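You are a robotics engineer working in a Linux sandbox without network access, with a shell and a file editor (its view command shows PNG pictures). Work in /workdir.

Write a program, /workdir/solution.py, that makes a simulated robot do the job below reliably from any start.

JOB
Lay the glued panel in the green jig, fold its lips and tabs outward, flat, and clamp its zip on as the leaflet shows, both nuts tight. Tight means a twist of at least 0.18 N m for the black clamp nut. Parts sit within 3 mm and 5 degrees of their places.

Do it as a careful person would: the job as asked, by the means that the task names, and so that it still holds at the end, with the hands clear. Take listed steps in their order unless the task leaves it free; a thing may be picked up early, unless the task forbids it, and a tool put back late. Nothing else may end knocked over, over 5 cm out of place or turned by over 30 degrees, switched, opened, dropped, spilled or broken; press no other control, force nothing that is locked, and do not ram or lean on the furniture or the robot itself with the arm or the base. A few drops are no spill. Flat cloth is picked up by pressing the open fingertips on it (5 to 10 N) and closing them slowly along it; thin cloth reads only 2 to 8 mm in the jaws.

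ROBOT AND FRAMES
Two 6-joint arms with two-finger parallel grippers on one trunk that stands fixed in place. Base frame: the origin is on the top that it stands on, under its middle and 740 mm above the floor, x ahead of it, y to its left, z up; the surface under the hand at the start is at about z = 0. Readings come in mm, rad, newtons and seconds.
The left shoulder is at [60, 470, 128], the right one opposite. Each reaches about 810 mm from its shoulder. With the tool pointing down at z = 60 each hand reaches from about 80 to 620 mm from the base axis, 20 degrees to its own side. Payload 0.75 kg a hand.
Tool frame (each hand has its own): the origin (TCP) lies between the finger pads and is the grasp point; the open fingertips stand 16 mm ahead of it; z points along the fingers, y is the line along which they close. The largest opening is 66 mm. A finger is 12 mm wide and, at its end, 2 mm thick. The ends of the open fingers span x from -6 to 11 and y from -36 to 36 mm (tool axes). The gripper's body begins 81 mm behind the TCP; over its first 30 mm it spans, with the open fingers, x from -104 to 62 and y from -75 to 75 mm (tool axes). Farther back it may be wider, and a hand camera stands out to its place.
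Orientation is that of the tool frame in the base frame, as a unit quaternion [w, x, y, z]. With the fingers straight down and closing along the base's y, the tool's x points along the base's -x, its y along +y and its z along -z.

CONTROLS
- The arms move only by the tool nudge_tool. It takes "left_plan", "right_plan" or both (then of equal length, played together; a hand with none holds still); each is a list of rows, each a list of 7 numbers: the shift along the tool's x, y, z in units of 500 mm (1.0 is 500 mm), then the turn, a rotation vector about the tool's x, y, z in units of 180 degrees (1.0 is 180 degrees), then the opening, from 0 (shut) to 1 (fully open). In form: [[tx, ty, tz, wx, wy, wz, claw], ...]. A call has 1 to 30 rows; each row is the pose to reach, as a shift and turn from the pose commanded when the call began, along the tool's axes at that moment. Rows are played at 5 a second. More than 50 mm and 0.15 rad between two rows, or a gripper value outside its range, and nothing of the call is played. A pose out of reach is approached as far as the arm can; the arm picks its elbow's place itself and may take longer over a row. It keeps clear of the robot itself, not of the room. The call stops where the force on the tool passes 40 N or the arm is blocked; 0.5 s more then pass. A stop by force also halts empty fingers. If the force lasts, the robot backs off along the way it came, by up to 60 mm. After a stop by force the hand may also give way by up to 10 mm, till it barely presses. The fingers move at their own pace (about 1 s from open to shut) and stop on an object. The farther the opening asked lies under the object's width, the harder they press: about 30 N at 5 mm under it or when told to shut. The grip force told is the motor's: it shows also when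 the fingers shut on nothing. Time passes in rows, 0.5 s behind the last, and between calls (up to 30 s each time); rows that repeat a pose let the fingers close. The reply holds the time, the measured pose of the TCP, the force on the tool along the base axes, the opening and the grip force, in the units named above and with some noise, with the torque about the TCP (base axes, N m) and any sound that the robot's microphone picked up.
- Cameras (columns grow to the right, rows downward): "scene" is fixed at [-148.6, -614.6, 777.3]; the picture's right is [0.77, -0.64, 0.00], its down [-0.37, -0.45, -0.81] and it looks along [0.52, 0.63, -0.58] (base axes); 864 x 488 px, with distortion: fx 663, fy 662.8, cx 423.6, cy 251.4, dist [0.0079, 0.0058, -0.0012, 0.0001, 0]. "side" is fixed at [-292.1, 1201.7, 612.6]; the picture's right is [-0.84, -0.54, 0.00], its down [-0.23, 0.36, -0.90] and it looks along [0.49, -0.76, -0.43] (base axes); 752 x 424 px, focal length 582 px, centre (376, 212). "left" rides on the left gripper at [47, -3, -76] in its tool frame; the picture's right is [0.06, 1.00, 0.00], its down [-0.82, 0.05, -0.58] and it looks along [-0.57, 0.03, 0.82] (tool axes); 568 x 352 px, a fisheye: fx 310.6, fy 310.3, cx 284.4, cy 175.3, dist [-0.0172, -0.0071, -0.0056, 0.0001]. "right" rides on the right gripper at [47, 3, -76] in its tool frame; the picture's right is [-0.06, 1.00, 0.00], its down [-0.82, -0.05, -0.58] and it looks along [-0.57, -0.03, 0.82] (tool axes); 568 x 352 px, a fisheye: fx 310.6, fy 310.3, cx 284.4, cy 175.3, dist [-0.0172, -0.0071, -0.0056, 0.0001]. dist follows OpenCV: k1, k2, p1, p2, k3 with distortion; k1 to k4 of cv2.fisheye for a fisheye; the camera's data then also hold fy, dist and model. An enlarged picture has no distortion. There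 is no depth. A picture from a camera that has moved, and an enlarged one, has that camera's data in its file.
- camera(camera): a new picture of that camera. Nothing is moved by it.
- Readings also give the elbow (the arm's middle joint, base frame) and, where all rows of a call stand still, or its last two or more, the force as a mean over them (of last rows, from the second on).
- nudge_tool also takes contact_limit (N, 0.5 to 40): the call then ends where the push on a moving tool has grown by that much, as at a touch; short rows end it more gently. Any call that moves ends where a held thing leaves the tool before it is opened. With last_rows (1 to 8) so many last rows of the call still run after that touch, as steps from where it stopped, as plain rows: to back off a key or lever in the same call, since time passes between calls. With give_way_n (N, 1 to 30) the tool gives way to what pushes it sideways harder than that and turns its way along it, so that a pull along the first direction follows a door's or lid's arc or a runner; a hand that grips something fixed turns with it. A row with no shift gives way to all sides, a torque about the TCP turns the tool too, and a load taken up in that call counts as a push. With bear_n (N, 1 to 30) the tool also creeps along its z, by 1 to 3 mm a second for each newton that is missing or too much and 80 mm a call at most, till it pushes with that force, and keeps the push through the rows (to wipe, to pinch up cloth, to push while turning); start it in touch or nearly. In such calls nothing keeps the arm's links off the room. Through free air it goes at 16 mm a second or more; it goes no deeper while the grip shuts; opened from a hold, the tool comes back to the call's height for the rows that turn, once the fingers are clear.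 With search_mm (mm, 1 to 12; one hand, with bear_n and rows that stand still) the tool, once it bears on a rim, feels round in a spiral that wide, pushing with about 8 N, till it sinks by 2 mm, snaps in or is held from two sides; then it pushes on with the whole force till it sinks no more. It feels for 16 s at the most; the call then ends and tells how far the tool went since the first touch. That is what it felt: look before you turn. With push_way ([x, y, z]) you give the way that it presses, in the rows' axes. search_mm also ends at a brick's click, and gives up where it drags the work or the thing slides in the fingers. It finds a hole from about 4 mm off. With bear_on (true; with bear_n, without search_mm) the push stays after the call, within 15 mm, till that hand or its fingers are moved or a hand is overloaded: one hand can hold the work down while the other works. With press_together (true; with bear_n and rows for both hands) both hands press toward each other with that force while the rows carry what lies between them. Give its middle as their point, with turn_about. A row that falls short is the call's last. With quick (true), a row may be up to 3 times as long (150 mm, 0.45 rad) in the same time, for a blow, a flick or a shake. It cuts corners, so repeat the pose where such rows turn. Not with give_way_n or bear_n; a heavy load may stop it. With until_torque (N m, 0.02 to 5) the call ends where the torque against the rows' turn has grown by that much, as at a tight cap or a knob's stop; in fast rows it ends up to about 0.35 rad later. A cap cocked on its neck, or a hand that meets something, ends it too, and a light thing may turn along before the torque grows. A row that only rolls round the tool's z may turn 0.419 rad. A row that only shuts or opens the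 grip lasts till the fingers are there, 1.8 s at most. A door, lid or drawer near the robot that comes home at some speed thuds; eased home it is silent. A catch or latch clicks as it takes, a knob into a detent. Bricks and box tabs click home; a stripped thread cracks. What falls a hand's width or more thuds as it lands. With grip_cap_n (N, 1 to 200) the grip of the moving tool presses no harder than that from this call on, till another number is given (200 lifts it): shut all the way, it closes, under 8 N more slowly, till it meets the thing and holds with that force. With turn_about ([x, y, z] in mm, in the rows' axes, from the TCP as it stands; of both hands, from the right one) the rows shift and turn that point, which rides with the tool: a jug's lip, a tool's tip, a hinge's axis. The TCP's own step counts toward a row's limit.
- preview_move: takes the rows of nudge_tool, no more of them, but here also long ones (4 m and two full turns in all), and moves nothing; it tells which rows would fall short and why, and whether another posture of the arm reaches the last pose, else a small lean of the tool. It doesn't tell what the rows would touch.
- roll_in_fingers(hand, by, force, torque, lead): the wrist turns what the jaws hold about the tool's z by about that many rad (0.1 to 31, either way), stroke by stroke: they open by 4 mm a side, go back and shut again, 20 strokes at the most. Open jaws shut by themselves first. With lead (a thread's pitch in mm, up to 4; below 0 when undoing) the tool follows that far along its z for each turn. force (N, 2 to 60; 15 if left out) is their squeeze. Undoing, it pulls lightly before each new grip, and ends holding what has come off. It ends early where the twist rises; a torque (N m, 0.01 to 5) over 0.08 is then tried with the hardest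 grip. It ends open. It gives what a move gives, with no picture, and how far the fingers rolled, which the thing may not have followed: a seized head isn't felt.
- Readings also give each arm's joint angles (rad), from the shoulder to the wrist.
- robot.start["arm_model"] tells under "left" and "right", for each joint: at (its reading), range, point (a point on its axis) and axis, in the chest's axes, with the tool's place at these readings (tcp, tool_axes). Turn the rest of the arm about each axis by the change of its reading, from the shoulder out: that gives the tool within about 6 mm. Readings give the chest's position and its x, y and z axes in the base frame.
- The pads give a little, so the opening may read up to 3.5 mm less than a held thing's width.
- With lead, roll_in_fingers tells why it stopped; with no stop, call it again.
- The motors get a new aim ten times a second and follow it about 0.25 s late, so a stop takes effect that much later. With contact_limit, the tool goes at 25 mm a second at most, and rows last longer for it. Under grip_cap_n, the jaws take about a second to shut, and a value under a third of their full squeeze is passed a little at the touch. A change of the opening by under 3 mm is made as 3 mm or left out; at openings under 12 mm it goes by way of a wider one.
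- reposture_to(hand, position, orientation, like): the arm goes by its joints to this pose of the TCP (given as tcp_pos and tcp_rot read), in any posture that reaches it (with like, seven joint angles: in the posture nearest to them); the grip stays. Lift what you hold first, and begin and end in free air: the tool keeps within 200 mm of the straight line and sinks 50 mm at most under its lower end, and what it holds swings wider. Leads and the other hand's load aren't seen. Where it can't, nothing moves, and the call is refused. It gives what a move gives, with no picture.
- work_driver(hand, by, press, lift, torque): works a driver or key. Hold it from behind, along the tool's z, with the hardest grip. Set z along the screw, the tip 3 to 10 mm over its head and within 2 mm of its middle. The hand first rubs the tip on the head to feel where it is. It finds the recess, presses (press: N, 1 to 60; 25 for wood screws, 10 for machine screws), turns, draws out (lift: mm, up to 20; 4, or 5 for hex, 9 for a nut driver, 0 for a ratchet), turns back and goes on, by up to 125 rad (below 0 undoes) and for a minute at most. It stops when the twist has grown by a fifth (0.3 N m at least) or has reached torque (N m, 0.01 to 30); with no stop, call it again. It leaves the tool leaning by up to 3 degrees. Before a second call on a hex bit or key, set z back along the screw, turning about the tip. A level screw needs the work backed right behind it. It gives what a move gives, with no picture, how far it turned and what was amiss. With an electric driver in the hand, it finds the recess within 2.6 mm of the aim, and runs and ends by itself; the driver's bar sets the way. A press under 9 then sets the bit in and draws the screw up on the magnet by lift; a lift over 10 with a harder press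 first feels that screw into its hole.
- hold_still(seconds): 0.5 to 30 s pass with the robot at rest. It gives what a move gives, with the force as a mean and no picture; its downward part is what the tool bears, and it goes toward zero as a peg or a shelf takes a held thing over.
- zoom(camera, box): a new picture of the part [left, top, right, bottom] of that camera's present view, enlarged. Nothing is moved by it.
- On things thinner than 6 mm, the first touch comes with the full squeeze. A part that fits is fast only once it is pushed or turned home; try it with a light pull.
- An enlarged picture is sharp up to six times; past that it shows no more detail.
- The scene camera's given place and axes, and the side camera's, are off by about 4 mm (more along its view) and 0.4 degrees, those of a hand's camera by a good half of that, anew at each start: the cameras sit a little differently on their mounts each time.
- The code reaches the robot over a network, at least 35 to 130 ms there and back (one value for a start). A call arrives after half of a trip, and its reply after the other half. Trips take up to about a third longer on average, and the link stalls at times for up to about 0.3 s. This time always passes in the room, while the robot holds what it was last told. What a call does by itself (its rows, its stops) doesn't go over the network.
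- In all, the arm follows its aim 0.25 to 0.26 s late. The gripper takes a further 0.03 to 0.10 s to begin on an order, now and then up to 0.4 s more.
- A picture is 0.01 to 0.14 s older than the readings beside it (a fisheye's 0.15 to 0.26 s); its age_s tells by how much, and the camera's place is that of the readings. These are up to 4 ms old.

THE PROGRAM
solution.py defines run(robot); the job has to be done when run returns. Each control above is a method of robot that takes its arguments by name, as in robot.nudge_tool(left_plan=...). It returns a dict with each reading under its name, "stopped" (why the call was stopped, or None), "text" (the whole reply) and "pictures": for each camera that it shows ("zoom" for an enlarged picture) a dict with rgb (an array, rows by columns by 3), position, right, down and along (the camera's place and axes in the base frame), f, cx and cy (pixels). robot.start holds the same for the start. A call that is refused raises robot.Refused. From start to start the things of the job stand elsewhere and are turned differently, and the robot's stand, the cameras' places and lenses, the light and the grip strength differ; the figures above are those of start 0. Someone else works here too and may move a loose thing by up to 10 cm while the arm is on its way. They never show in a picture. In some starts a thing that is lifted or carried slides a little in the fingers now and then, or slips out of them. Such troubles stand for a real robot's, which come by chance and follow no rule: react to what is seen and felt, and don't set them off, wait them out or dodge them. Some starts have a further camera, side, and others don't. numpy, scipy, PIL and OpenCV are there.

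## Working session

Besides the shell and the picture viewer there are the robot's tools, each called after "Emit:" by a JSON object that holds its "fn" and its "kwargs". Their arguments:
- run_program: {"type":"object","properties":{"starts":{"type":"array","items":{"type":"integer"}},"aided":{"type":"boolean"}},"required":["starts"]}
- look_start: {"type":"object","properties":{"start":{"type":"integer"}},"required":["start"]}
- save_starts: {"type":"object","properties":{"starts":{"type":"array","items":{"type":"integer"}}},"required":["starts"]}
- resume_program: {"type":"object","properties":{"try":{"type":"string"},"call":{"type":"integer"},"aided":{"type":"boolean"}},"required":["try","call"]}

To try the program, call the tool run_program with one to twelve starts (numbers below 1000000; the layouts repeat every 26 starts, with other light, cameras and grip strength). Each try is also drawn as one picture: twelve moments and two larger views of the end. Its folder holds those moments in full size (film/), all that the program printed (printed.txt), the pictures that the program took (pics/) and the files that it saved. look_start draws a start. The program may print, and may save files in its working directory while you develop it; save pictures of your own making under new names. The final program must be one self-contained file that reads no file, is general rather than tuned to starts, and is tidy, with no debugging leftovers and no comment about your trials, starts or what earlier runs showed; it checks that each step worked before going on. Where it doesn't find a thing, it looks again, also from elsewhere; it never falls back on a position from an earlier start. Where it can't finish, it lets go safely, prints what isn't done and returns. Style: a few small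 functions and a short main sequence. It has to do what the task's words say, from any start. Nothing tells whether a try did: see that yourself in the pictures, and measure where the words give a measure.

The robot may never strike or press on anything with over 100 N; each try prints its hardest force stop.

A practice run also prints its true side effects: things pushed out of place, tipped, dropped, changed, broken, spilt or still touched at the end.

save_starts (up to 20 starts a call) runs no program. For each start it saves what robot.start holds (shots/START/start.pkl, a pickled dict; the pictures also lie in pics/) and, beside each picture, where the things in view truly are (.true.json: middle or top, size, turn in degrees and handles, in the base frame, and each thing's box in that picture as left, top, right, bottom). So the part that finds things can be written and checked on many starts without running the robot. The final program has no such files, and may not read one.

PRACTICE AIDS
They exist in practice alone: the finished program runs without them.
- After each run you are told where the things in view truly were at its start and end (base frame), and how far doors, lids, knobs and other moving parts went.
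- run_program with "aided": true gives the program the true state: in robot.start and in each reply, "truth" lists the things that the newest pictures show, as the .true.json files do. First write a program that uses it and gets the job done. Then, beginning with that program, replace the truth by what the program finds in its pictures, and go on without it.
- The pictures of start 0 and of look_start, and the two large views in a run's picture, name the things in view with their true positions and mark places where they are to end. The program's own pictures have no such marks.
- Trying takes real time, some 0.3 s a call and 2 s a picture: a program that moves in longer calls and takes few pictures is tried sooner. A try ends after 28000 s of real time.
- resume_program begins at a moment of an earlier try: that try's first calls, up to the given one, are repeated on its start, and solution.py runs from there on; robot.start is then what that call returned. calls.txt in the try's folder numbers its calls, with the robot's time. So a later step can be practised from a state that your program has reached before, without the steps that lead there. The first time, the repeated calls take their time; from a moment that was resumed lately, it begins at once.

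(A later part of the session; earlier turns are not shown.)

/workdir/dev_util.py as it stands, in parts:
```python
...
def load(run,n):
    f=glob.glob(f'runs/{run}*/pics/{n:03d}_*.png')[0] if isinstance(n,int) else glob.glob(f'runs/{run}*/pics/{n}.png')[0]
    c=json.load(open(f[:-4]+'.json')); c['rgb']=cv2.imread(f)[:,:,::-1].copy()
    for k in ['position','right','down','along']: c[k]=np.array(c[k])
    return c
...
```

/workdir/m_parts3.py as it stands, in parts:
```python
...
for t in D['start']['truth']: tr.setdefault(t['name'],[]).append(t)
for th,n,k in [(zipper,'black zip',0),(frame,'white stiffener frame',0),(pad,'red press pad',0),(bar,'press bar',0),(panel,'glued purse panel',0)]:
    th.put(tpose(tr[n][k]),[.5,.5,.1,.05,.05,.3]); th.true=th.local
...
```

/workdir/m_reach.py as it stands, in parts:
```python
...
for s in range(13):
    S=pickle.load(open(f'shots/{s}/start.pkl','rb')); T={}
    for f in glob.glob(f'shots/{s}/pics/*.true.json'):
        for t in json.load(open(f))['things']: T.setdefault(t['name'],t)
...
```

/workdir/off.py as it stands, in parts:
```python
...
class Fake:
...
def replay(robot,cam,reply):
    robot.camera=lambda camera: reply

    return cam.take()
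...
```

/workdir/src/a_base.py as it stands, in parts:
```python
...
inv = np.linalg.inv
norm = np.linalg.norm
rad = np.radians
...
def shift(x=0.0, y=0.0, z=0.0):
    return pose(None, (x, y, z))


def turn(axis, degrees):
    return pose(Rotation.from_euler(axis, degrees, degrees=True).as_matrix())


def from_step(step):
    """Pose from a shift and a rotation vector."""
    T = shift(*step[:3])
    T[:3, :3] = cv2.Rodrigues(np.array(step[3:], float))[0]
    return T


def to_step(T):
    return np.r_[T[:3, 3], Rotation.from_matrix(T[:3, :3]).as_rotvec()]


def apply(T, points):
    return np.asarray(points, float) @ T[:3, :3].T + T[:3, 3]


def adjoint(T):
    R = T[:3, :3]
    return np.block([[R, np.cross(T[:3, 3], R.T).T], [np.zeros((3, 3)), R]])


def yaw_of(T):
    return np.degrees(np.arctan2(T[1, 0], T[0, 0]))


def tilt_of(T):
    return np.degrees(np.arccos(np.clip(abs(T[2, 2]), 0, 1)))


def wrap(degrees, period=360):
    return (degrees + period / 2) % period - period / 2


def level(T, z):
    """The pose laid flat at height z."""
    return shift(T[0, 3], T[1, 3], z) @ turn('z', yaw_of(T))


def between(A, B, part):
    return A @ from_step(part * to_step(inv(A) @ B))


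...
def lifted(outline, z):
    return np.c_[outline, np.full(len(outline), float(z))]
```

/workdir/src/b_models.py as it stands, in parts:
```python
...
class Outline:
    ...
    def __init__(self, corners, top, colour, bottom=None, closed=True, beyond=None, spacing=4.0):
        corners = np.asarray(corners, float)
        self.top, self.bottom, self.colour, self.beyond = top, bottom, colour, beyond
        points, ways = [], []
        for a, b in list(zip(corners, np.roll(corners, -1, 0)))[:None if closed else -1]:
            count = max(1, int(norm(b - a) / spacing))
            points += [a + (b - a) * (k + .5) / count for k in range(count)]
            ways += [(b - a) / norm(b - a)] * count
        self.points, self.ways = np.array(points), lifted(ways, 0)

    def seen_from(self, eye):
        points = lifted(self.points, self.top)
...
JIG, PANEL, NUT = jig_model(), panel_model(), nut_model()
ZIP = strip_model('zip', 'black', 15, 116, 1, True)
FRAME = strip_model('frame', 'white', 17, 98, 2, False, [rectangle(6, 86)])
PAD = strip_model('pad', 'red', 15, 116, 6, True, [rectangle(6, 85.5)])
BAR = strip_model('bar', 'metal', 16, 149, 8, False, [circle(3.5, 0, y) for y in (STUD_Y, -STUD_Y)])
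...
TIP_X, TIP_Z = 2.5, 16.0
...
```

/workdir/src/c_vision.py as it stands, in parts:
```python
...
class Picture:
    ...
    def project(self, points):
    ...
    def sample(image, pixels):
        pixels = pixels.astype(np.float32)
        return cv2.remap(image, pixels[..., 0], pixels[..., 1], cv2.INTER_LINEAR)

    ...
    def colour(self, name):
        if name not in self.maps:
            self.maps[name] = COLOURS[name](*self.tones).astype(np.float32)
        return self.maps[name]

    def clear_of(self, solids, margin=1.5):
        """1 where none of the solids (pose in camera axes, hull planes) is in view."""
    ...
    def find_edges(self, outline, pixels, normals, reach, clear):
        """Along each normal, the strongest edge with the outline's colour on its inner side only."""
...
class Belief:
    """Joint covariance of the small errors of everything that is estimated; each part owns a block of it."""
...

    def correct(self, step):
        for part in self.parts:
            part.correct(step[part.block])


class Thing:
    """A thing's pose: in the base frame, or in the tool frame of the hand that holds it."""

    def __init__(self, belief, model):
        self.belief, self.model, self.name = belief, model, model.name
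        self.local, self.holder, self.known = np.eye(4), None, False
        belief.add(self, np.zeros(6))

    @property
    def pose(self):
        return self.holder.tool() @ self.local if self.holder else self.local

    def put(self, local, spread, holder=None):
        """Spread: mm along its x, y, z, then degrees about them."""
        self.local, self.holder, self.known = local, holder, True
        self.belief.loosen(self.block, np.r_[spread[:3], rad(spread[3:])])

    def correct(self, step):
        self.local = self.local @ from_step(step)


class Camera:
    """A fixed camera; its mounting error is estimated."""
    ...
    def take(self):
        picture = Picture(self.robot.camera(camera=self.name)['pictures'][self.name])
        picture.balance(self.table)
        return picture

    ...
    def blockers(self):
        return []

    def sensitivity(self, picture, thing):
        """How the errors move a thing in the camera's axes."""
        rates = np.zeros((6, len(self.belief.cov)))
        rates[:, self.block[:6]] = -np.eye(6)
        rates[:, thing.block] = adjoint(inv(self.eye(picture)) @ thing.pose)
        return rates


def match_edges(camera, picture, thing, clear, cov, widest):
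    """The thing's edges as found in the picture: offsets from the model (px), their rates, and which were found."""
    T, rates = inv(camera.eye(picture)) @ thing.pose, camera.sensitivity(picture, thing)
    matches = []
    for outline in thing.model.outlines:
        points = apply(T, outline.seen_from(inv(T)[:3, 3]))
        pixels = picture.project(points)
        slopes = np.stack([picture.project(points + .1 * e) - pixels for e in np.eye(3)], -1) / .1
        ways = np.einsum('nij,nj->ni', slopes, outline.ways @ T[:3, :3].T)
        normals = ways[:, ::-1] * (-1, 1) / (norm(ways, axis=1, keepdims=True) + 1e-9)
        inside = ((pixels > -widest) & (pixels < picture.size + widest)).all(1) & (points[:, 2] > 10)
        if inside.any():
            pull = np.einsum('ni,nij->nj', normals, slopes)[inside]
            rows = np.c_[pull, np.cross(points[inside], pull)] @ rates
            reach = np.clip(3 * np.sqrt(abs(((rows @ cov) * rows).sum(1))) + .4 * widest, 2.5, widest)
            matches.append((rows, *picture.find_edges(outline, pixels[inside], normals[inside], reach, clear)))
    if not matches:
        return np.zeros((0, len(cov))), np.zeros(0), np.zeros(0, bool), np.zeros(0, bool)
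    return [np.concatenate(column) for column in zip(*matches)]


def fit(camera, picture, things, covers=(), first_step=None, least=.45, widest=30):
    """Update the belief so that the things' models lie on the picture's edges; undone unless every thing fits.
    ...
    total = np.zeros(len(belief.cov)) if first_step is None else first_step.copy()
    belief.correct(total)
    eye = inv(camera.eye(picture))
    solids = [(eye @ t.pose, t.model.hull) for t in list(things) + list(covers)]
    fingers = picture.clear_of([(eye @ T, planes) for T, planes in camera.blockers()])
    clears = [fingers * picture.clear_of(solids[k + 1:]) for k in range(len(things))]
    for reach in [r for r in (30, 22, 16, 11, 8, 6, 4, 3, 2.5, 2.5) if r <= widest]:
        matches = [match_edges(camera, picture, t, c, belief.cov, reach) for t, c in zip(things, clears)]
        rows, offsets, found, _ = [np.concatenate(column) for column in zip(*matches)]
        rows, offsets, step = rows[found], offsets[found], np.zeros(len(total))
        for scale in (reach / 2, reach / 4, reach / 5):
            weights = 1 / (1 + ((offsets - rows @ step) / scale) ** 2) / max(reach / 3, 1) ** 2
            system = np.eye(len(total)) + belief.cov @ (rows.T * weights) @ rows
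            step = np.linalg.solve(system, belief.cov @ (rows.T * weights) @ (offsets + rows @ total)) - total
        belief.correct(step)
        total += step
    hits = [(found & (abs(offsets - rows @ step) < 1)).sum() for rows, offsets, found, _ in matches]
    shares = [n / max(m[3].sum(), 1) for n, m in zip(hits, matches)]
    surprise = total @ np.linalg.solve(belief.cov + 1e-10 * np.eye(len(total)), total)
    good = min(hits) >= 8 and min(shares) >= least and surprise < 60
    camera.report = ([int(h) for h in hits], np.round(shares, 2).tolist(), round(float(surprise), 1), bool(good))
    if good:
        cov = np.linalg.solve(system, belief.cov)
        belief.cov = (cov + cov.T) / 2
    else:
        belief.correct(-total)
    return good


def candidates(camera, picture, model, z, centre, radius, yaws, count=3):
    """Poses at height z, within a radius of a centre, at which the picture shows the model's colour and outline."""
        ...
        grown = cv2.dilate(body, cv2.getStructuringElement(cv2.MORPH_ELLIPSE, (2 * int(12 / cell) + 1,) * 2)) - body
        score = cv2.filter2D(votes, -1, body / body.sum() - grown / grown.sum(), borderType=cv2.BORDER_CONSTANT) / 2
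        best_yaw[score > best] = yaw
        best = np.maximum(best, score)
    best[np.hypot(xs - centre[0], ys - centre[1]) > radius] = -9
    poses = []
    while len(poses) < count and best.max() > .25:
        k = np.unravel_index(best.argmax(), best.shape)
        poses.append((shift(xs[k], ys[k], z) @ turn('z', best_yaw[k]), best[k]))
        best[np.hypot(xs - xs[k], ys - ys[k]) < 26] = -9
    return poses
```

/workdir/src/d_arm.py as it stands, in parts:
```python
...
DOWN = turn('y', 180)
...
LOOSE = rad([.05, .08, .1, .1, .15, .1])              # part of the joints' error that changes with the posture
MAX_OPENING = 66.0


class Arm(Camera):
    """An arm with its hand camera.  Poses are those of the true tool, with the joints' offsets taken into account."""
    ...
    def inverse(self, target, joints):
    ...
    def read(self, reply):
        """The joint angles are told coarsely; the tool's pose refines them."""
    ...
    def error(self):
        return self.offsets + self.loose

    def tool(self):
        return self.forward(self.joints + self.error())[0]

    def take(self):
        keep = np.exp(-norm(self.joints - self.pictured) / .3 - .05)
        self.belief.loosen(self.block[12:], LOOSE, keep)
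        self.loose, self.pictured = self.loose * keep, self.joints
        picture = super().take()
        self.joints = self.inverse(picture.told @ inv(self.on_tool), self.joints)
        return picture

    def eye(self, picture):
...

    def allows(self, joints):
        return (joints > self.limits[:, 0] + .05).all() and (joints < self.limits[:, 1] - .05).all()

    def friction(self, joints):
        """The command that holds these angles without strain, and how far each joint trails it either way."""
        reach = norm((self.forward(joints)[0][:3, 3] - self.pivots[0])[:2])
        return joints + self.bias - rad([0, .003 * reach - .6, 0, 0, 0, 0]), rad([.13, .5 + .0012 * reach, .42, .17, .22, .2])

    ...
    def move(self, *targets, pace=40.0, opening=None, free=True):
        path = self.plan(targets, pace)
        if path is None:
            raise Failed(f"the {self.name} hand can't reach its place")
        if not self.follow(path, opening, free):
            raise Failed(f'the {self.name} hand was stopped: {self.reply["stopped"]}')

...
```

```bash
cd /workdir
python3 - <<'EOF'
import re
p='src/d_arm.py'; s=open(p).read()
s=s.replace("""        picture = super().take()
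        self.joints = self.inverse(picture.told @ inv(self.on_tool), self.joints)
        return picture
""","""        return super().take()
""")
s=s.replace("MAX_OPENING = 66.0\n","""MAX_OPENING = 66.0
WRIST, ARM_LENGTH = 200.0, 606.0                      # from the wrist to the TCP, and from the shoulder to the wrist
SAFE_HEIGHT = 85.0                                    # fingertips at this height pass over everything on the table
""")
s=s.replace("""    def friction(self, joints):""","""    def azimuth(self, T):
        x, y, _ = apply(T, (0, 0, -WRIST)) - self.pivots[1]
        return np.degrees(np.arctan2(y, x))

    def reaches(self, T, bend=16.0):
        \"\"\"Whether the tool gets to this pose in the usual posture, with the elbow bent by at least so many degrees.\"\"\"
        if norm(apply(T, (0, 0, -WRIST)) - self.pivots[1]) > ARM_LENGTH * np.cos(rad(bend) / 2):
            return False
        joints = self.inverse(T, np.array([rad(self.azimuth(T)) * self.axes[0, 2], .2, 1.7, 0, 1.25, 0]))
        return joints is not None and joints[4] > .3 and self.allows(joints - self.error(), .12)

    def raised(self, T):
        \"\"\"The pose lifted to the safe height, and drawn toward the shoulder as far as the arm needs it.\"\"\"
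        T = shift(z=max(0, SAFE_HEIGHT - apply(T, (0, 0, TIP_Z))[2])) @ T
        out = apply(T, (0, 0, -WRIST)) - self.pivots[1]
        spare = np.sqrt(max((ARM_LENGTH - 6) ** 2 - out[2] ** 2, 1)) - norm(out[:2])
        return shift(*out[:2] / norm(out[:2]) * min(spare, 0)) @ T

    def travel(self, target, opening=None, pace=40.0):
        \"\"\"Go up, across and down, turning the way round that the wrist allows.\"\"\"
        ends = [self.raised(self.tool()), self.raised(target)]
        first, last = [self.azimuth(T) + wrap(yaw_of(T @ DOWN) - self.azimuth(T)) for T in ends]
        unturned = turn('z', first - last) @ ends[1]
        count, way = int(abs(last - first) / 18) + 1, []
        for part in np.linspace(0, 1, count + 1):
            T = turn('z', part * (last - first)) @ between(ends[0], unturned, part)
            T[:3, 3] = ends[0][:3, 3] + part * (ends[1][:3, 3] - ends[0][:3, 3])
            way.append(self.raised(T))
        self.move(*way, target, pace=pace, opening=opening)

    def friction(self, joints):""")
s=s.replace("""    def allows(self, joints):
        return (joints > self.limits[:, 0] + .05).all() and (joints < self.limits[:, 1] - .05).all()""","""    def allows(self, joints, margin=.03):
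        return (joints > self.limits[:, 0] + margin).all() and (joints < self.limits[:, 1] - margin).all()""")
open(p,'w').write(s)

p='src/c_vision.py'; s=open(p).read()
s=s.replace("""    def correct(self, step):
        for part in self.parts:
            part.correct(step[part.block])
""","""    def correct(self, step):
        for part in self.parts:
            part.correct(step[part.block])

    def gain(self, rates, noise):
        return self.cov @ rates.T @ inv(rates @ self.cov @ rates.T + np.diag(np.square(noise)))

    def observe(self, indices, values, noise):
        \"\"\"Learn that some of the errors have these values.\"\"\"
        gain = self.gain(np.eye(len(self.cov))[indices], noise)
        self.cov = self.cov - gain @ self.cov[indices]
        self.correct(gain @ values)
""")
s=s.replace("""    def correct(self, step):
        self.local = self.local @ from_step(step)
""","""    def correct(self, step):
        self.local = self.local @ from_step(step)

    def doubt(self, spread):
        \"\"\"It may have moved by about so much.\"\"\"
        self.belief.cov[self.block, self.block] += np.square(np.r_[spread[:3], rad(spread[3:])])

    def rest_on(self, heights):
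        \"\"\"If it seems to lie flat at one of these heights, take it that it does.\"\"\"
        for z in heights:
            step = to_step(inv(self.local) @ level(self.local, z))[2:5]
            if abs(step[0]) < 2.5 and tilt_of(self.local) < 2:
                return self.belief.observe(self.block[2:5], step, [.2, rad(.1), rad(.2)])
""")
s=s.replace("""            matches.append((rows, *picture.find_edges(outline, pixels[inside], normals[inside], reach, clear)))
    if not matches:
        return np.zeros((0, len(cov))), np.zeros(0), np.zeros(0, bool), np.zeros(0, bool)""","""            edges = picture.find_edges(outline, pixels[inside], normals[inside], reach, clear)
            matches.append((rows, *edges, outline.ends[inside]))
    if not matches:
        return np.zeros((0, len(cov))), np.zeros(0), *np.zeros((3, 0), bool)""")
s=s.replace("""offsets from the model (px), their rates, and which were found.\"\"\"""","""rates, offsets from the model (px), and which are found, in view, ends.\"\"\"""")
s=s.replace("rows, offsets, found, _ = [np.concatenate(column) for column in zip(*matches)]","rows, offsets, found = [np.concatenate(column) for column in zip(*matches)][:3]")
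s=s.replace("""    hits = [(found & (abs(offsets - rows @ step) < 1)).sum() for rows, offsets, found, _ in matches]
    shares = [n / max(m[3].sum(), 1) for n, m in zip(hits, matches)]
    surprise = total @ np.linalg.solve(belief.cov + 1e-10 * np.eye(len(total)), total)
    good = min(hits) >= 8 and min(shares) >= least and surprise < 60
    camera.report = ([int(h) for h in hits], np.round(shares, 2).tolist(), round(float(surprise), 1), bool(good))
""","""    good = total @ np.linalg.solve(belief.cov + 1e-10 * np.eye(len(total)), total) < 60
    camera.report = [round(float(total @ np.linalg.solve(belief.cov + 1e-10 * np.eye(len(total)), total)), 1)]  #DEV
    for rows, offsets, found, shown, ends in matches:
        hits = found & (abs(offsets - rows @ step) < 1)
        good &= hits.sum() >= max(8, least * shown.sum()) and hits[ends].sum() >= .3 * shown[ends].sum() - 1.5
        camera.report.append(f'{hits.sum()}/{shown.sum()} e{hits[ends].sum()}/{shown[ends].sum()}')  #DEV
""")
s=s.replace("""        poses.append((shift(xs[k], ys[k], z) @ turn('z', best_yaw[k]), best[k]))
""","""        poses.append(shift(xs[k], ys[k], z) @ turn('z', best_yaw[k]))
        camera.scores = ([] if len(poses) == 1 else camera.scores) + [round(float(best[k]), 2)]  #DEV
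""")
s+='''

def step_to_see(camera, picture, thing, seen):
    """The likeliest correction of the belief that makes the thing appear at the pose where it is seen."""
    rates = (adjoint(inv(thing.pose) @ camera.eye(picture)) @ camera.sensitivity(picture, thing))[[0, 1, 5]]
    return camera.belief.gain(rates, [1, 1, rad(1)]) @ to_step(inv(thing.pose) @ seen)[[0, 1, 5]]


def share_of(camera, picture, colour, points):
    """How much of these points (base frame) shows the colour; not a number if they are hidden."""
    eye = inv(camera.eye(picture))
    pixels = picture.project(apply(eye, points))[None]
    shown = picture.sample(picture.clear_of([(eye @ T, planes) for T, planes in camera.blockers()]), pixels) > .99
    return picture.sample(picture.colour(colour), pixels)[shown].mean() if shown.mean() > .4 else np.nan
'''
open(p,'w').write(s)

p='src/b_models.py'; s=open(p).read()
s=s.replace("""            count = max(1, int(norm(b - a) / spacing))
""","""            count = max(1, int(norm(b - a) / spacing), min(12, int(norm(b - a) / 2.5)))
""")
s=s.replace("""        self.points, self.ways = np.array(points), lifted(ways, 0)
""","""        self.points, self.ways = np.array(points), lifted(ways, 0)
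        self.ends = abs(self.ways[:, 0]) > .7
""")
open(p,'w').write(s)
EOF
cat > m_scene.py <<'EOF'
exec(open('off.py').read())
import json,time,sys
ims=[]
for s in range(13):
    S=pickle.load(open(f'shots/{s}/start.pkl','rb')); T={}
    for f in glob.glob(f'shots/{s}/pics/*.true.json'):
        for t in json.load(open(f))['things']: T[(t['name'],tuple(t['centre']))]=t
    rb=Fake(S); B=Belief(); cam=Camera(rb,B,'scene'); pic=replay(rb,cam,S); out=f'{s} '; shown=[]
    for m,n,z in [(JIG,None,0),(PANEL,'purse',14),(ZIP,'black zip',14),(FRAME,'stiffener',14),(PAD,'press pad',14),(BAR,'press bar',14),(NUT,'nut',0)]:
        th=Thing(B,m); t0=time.time()
        yaws=[0] if m is NUT else range(-30,31,5) if m is JIG else range(-180,180,6) if m is PANEL else range(-90,90,5)
        c=candidates(cam,pic,m,z,(330,150),460,yaws,5 if m is NUT else 3); out+=f'\n   {m.name} {time.time()-t0:.1f}s '
        tt=[np.array(k[1][:2]) for k in T if n and n in k[0]]
        for C,sc in zip(c,cam.scores):
            th.put(C,[10,10,.2,.1,.1,4]); B0=B.cov.copy(); g=fit(cam,pic,[th],widest=8); d=min([norm(th.pose[:2,3]-p) for p in tt]+[999])
            out+=f'| {sc} {"OK" if g else "no"} {cam.report[1]} d{d:.0f} '+(f'{th.pose[:2,3].round()} ' if d>20 and g else '')+(f'y{yaw_of(th.pose):.0f}' if m is PANEL else '')
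            if m is JIG and g: break
    print(out)
EOF
python3 m_scene.py
```

```text
0 
   jig 0.1s | 0.67 OK 300/379 e112/162 d999 [345. 166.] 
   panel 0.5s | 0.79 OK 141/176 e42/70 d12 y0| 0.62 OK 142/176 e42/70 d14 y0| 0.58 no 69/176 e24/70 d34 y-180
   zip 0.3s | 0.76 OK 124/140 e24/24 d9 | 0.61 no 92/140 e0/24 d36 | 0.59 no 95/140 e2/24 d21 
   frame 0.3s | 0.7 OK 184/216 e18/32 d8 | 0.59 no 163/216 e1/32 d17 | 0.53 no 148/216 e3/32 d39 
   pad 0.3s | 0.7 OK 124/232 e17/32 d12 | 0.49 OK 124/232 e17/32 d13 | 0.48 OK 124/232 e12/32 d11 
   bar 0.3s | 0.59 OK 126/196 e22/40 d11 | 0.53 no 59/196 e9/40 d367 | 0.52 OK 124/196 e22/40 d13 
   nut 0.1s | 0.74 OK 24/24 e12/12 d12 | 0.69 OK 24/24 e12/12 d16 | 0.57 no 9/24 e4/12 d377 | 0.55 no 6/24 e6/12 d133 | 0.55 no 7/24 e6/12 d195 
1 
   jig 0.2s | 0.78 OK 336/379 e132/162 d999 [336. 115.] 
   panel 0.5s | 0.87 OK 165/176 e64/70 d1 y2| 0.61 OK 166/176 e64/70 d4 y2| 0.61 OK 80/176 e36/70 d46 [289. 418.] y-178
   zip 0.3s | 0.79 OK 140/140 e24/24 d3 | 0.65 no 102/140 e0/24 d26 | 0.65 no 102/140 e0/24 d30 
   frame 0.3s | 0.79 OK 216/216 e32/32 d4 | 0.6 no 157/216 e0/32 d31 | 0.57 no 155/207 e0/25 d27 
   pad 0.3s | 0.8 OK 179/232 e24/32 d4 | 0.56 no 150/232 e2/32 d24 | 0.55 no 156/232 e0/32 d31 
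   bar 0.4s | 0.8 OK 177/196 e28/40 d3 | 0.7 no 143/196 e6/40 d32 | 0.69 no 142/196 e4/40 d23 
   nut 0.2s | 0.84 OK 24/24 e12/12 d3 | 0.8 OK 24/24 e12/12 d6 | 0.7 no 8/24 e4/12 d550 | 0.67 no 9/24 e4/12 d491 | 0.55 no 7/24 e3/12 d446 
2 
   jig 0.1s | 0.76 OK 308/379 e111/162 d999 [337. 108.] 
   panel 0.5s | 0.86 OK 174/176 e68/70 d6 y14| 0.61 no 77/176 e34/70 d49 y-168| 0.6 OK 130/176 e26/70 d11 y14
   zip 0.3s | 0.59 OK 90/140 e6/24 d10 | 0.51 OK 73/140 e9/24 d59 [ 356. -144.] | 0.5 OK 81/140 e6/24 d35 [ 265. -133.] 
   frame 0.2s | 0.57 OK 171/216 e15/32 d9 | 0.5 no 157/216 e3/32 d31 | 0.44 no 141/216 e3/32 d58 
   pad 0.3s | 0.81 OK 190/232 e19/32 d11 | 0.6 no 159/232 e3/32 d18 | 0.56 OK 188/232 e18/32 d15 
   bar 0.3s | 0.73 OK 169/196 e27/40 d13 | 0.64 OK 150/196 e11/40 d6 | 0.61 OK 160/196 e21/40 d13 
   nut 0.1s | 0.87 OK 24/24 e12/12 d14 | 0.86 OK 24/24 e12/12 d14 | 0.58 OK 13/24 e7/12 d456 [436. -66.] | 0.54 no 10/24 e1/12 d536 | 0.52 no 8/24 e4/12 d134 
3 
   jig 0.1s | 0.8 OK 325/379 e129/162 d999 [338. 111.] 
   panel 0.4s | 0.89 OK 173/176 e69/70 d6 y-1| 0.62 no 79/176 e36/70 d45 y180| 0.61 OK 173/176 e69/70 d1 y-1
   zip 0.3s | 0.76 OK 113/140 e24/24 d1 | 0.62 no 76/140 e0/24 d27 | 0.61 no 77/140 e0/24 d28 
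   frame 0.2s | 0.7 OK 216/216 e32/32 d1 | 0.53 no 157/216 e0/32 d27 | 0.53 no 158/216 e0/32 d28 
   pad 0.2s | 0.77 OK 173/232 e18/32 d2 | 0.54 no 157/232 e3/32 d28 | 0.52 no 140/232 e0/32 d27 
   bar 0.4s | 0.86 OK 157/196 e24/40 d1 | 0.75 no 132/196 e4/40 d31 | 0.75 no 128/196 e4/40 d25 
   nut 0.1s | 0.82 OK 24/24 e12/12 d1 | 0.8 OK 22/24 e10/12 d1 | 0.67 OK 14/24 e8/12 d456 [130. -35.] | 0.61 OK 11/24 e5/12 d430 [ 319. -116.] | 0.51 no 4/24 e3/12 d428 
4 
   jig 0.1s | 0.79 OK 333/379 e129/162 d999 [333. 109.] 
   panel 0.5s | 0.83 OK 167/176 e64/70 d7 y-9| 0.6 OK 167/176 e64/70 d2 y-9| 0.58 OK 81/176 e37/70 d48 [184. 421.] y172
   zip 0.3s | 0.81 OK 117/140 e24/24 d2 | 0.67 no 83/140 e0/24 d23 | 0.63 no 82/140 e0/24 d31 
   frame 0.2s | 0.8 OK 216/216 e32/32 d3 | 0.62 no 158/216 e0/32 d25 | 0.6 no 153/216 e1/32 d31 
   pad 0.2s | 0.78 OK 190/232 e17/32 d2 | 0.55 OK 189/232 e17/32 d5 | 0.54 no 160/232 e0/32 d25 
   bar 0.3s | 0.87 OK 172/196 e24/40 d6 | 0.76 no 145/196 e4/40 d25 | 0.75 OK 171/196 e23/40 d8 
   nut 0.1s | 0.81 OK 24/24 e12/12 d6 | 0.79 OK 24/24 e12/12 d6 | 0.62 OK 14/24 e6/12 d397 [258. -84.] | 0.52 no 9/24 e4/12 d428 | 0.49 no 8/24 e3/12 d270 
5 
   jig 0.1s | 0.72 OK 321/379 e120/162 d999 [336. 118.] 
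   panel 0.4s | 0.79 OK 146/176 e46/70 d3 y-4| 0.58 OK 151/176 e50/70 d4 y-4| 0.58 no 77/176 e34/70 d50 y180
   zip 0.3s | 0.82 OK 136/140 e24/24 d4 | 0.69 no 97/140 e0/24 d25 | 0.67 no 98/140 e0/24 d29 
   frame 0.2s | 0.82 OK 215/216 e31/32 d5 | 0.64 no 158/216 e0/32 d27 | 0.61 no 150/216 e1/32 d30 
   pad 0.2s | 0.8 OK 159/232 e16/32 d4 | 0.56 no 156/232 e3/32 d32 | 0.55 no 127/232 e0/32 d22 
   bar 0.3s | 0.85 OK 134/196 e17/40 d4 | 0.75 no 115/196 e3/40 d28 | 0.75 no 118/196 e5/40 d28 
   nut 0.1s | 0.75 OK 24/24 e12/12 d4 | 0.72 OK 24/24 e12/12 d4 | 0.66 OK 15/24 e8/12 d620 [ 222. -181.] | 0.65 OK 13/24 e9/12 d505 [ 409. -110.] | 0.6 no 9/24 e5/12 d682 
6 
   jig 0.1s | 0.73 OK 239/379 e86/162 d999 [338. 118.] 
   panel 0.5s | 0.87 OK 165/176 e67/70 d2 y-13| 0.62 OK 165/176 e67/70 d8 y-13| 0.62 OK 80/176 e36/70 d44 [235. 440.] y167
   zip 0.3s | 0.65 no 42/140 e1/24 d324 | 0.6 no 100/140 e3/24 d95 | 0.55 no 49/140 e0/24 d316 
   frame 0.2s | 0.47 no 63/216 e15/32 d6 | 0.44 no 51/216 e5/32 d36 | 0.36 no 59/216 e15/32 d34 
   pad 0.3s | 0.66 OK 174/232 e16/32 d9 | 0.48 OK 172/232 e16/32 d13 | 0.42 OK 177/232 e15/32 d8 
   bar 0.3s | 0.53 no 74/196 e7/40 d324 | 0.53 no 77/196 e4/40 d372 | 0.53 no 68/196 e0/40 d344 
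   nut 0.2s | 0.83 OK 24/24 e12/12 d8 | 0.82 OK 24/24 e12/12 d8 | 0.55 OK 17/24 e9/12 d535 [ 238. -171.] | 0.52 no 10/24 e5/12 d150 | 0.52 OK 11/24 e3/12 d322 [469.   1.] 
7 
   jig 0.1s | 0.61 OK 219/379 e80/162 d999 [336. 121.] 
   panel 0.5s | 0.89 OK 166/176 e66/70 d3 y-0| 0.64 OK 166/176 e66/70 d8 y-0| 0.63 OK 166/176 e66/70 d2 y-0
   zip 0.3s | 0.6 no 58/140 e0/24 d381 | 0.57 no 58/140 e0/24 d406 | 0.56 no 53/140 e0/24 d356 
   frame 0.3s | 0.47 OK 142/216 e16/32 d5 | 0.45 no 121/216 e5/32 d61 | 0.44 no 127/216 e0/32 d33 
   pad 0.3s 
   bar 0.3s | 0.56 no 71/196 e12/40 d343 | 0.55 no 67/196 e12/40 d365 | 0.54 no 58/196 e4/40 d388 
   nut 0.1s | 0.77 OK 24/24 e12/12 d6 | 0.74 OK 24/24 e12/12 d4 | 0.61 no 9/24 e5/12 d47 | 0.58 no 10/24 e6/12 d476 | 0.57 no 7/24 e4/12 d287 
8 
   jig 0.1s | 0.78 OK 296/379 e106/162 d999 [337. 215.] 
   panel 0.4s | 0.83 OK 158/176 e57/70 d1 y-11| 0.6 no 75/176 e31/70 d46 y168| 0.59 OK 156/176 e56/70 d5 y-11
   zip 0.3s | 0.77 OK 121/140 e24/24 d5 | 0.63 OK 60/117 e12/12 d245 [ 366. -277.] | 0.62 no 90/140 e0/24 d29 
   frame 0.2s | 0.77 OK 216/216 e32/32 d5 | 0.58 no 169/216 e1/32 d26 | 0.57 no 154/216 e0/32 d33 
   pad 0.3s | 0.79 OK 143/232 e15/32 d6 | 0.56 no 123/232 e3/32 d25 | 0.55 OK 141/232 e11/32 d12 
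   bar 0.3s | 0.86 OK 139/196 e15/40 d6 | 0.75 no 125/196 e4/40 d38 | 0.74 no 133/196 e10/40 d18 
   nut 0.1s | 0.72 OK 21/24 e10/12 d7 | 0.6 OK 20/24 e12/12 d9 | 0.52 no 8/24 e4/12 d233 | 0.52 no 10/24 e4/12 d185 | 0.51 no 9/24 e5/12 d424 
9 
   jig 0.1s | 0.51 OK 281/379 e108/162 d999 [337. 114.] 
   panel 0.5s | 0.88 OK 165/176 e66/70 d1 y1| 0.63 OK 80/176 e35/70 d45 [266. 411.] y-179| 0.59 OK 166/176 e67/70 d5 y0
   zip 0.3s | 0.83 OK 123/140 e23/24 d6 | 0.68 no 93/140 e0/24 d30 | 0.67 no 95/140 e1/24 d27 
   frame 0.2s | 0.83 OK 216/216 e32/32 d6 | 0.61 no 165/216 e1/32 d31 | 0.61 no 179/216 e2/32 d25 
   pad 0.3s | 0.6 no 87/232 e16/32 d5 | 0.41 no 67/232 e4/32 d32 | 0.4 no 63/232 e0/32 d22 
   bar 0.3s | 0.59 OK 116/196 e18/40 d6 | 0.59 no 65/196 e10/40 d292 | 0.53 no 59/196 e9/40 d368 
   nut 0.2s | 0.7 OK 24/24 e12/12 d5 | 0.56 no 9/24 e4/12 d129 | 0.55 no 9/24 e5/12 d499 | 0.52 OK 11/24 e4/12 d370 [194. -85.] | 0.51 no 7/24 e4/12 d239 
10 
   jig 0.1s | 0.7 OK 311/379 e118/162 d999 [289. 165.] 
   panel 0.5s | 0.76 OK 149/176 e51/70 d4 y8| 0.57 OK 148/176 e51/70 d8 y8| 0.56 no 78/176 e33/70 d42 y-174
   zip 0.3s | 0.82 OK 115/140 e24/24 d6 | 0.67 no 87/140 e1/24 d24 | 0.66 no 84/140 e0/24 d34 
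   frame 0.2s | 0.78 OK 216/216 e32/32 d6 | 0.58 no 158/216 e0/32 d32 | 0.56 no 164/216 e1/32 d25 
   pad 0.3s | 0.79 OK 146/232 e15/32 d8 | 0.56 OK 148/232 e16/32 d6 | 0.55 no 153/232 e2/32 d35 
   bar 0.3s | 0.83 OK 139/196 e15/40 d6 | 0.73 no 126/196 e4/40 d29 | 0.7 no 119/196 e3/40 d29 
   nut 0.1s | 0.77 OK 24/24 e12/12 d6 | 0.73 OK 24/24 e12/12 d7 | 0.59 no 10/24 e6/12 d407 | 0.55 OK 11/24 e6/12 d455 [301. -80.] | 0.52 no 10/24 e5/12 d201 
11 
   jig 0.1s | 0.66 OK 230/379 e81/162 d999 [332. 116.] 
   panel 0.5s | 0.87 OK 176/176 e70/70 d4 y-4| 0.61 OK 81/176 e37/70 d49 [220. 406.] y176| 0.61 OK 176/176 e70/70 d6 y-4
   zip 0.3s | 0.59 no 42/140 e3/24 d378 | 0.57 no 41/140 e9/24 d362 | 0.53 no 40/140 e9/24 d367 
   frame 0.2s | 0.29 no 54/216 e16/32 d5 
   pad 0.3s | 0.58 OK 176/232 e11/32 d8 | 0.46 no 150/232 e4/32 d48 | 0.44 OK 180/232 e13/32 d12 
   bar 0.3s | 0.77 OK 142/196 e11/40 d5 | 0.73 no 140/196 e8/40 d31 | 0.66 OK 145/196 e13/40 d8 
   nut 0.1s | 0.82 OK 24/24 e12/12 d9 | 0.8 OK 24/24 e12/12 d9 | 0.57 OK 14/24 e7/12 d406 [ 268. -106.] | 0.53 no 8/24 e4/12 d269 | 0.5 no 7/24 e2/12 d97 
12 
   jig 0.1s | 0.51 OK 258/379 e92/162 d999 [333. 115.] 
   panel 0.4s | 0.81 OK 166/176 e66/70 d5 y9| 0.59 OK 84/176 e40/70 d49 [214. 394.] y-171| 0.55 OK 164/176 e66/70 d6 y9
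   zip 0.3s | 0.76 OK 123/140 e24/24 d5 | 0.62 no 97/140 e2/24 d28 | 0.6 no 90/140 e0/24 d32 
   frame 0.3s | 0.77 OK 216/216 e32/32 d6 | 0.55 no 166/216 e3/32 d27 | 0.55 no 159/216 e3/32 d30 
   pad 0.3s | 0.59 no 83/232 e17/32 d7 | 0.4 no 61/232 e1/32 d21 | 0.4 no 67/232 e4/32 d35 
   bar 0.3s | 0.53 no 50/196 e9/40 d302 | 0.48 no 59/196 e14/40 d327 | 0.46 no 62/196 e10/40 d379 
   nut 0.1s | 0.7 OK 17/24 e9/12 d5 | 0.69 OK 24/24 e12/12 d4 | 0.56 no 10/24 e6/12 d215 | 0.56 no 9/24 e4/12 d224 | 0.55 no 9/24 e4/12 d480 
```

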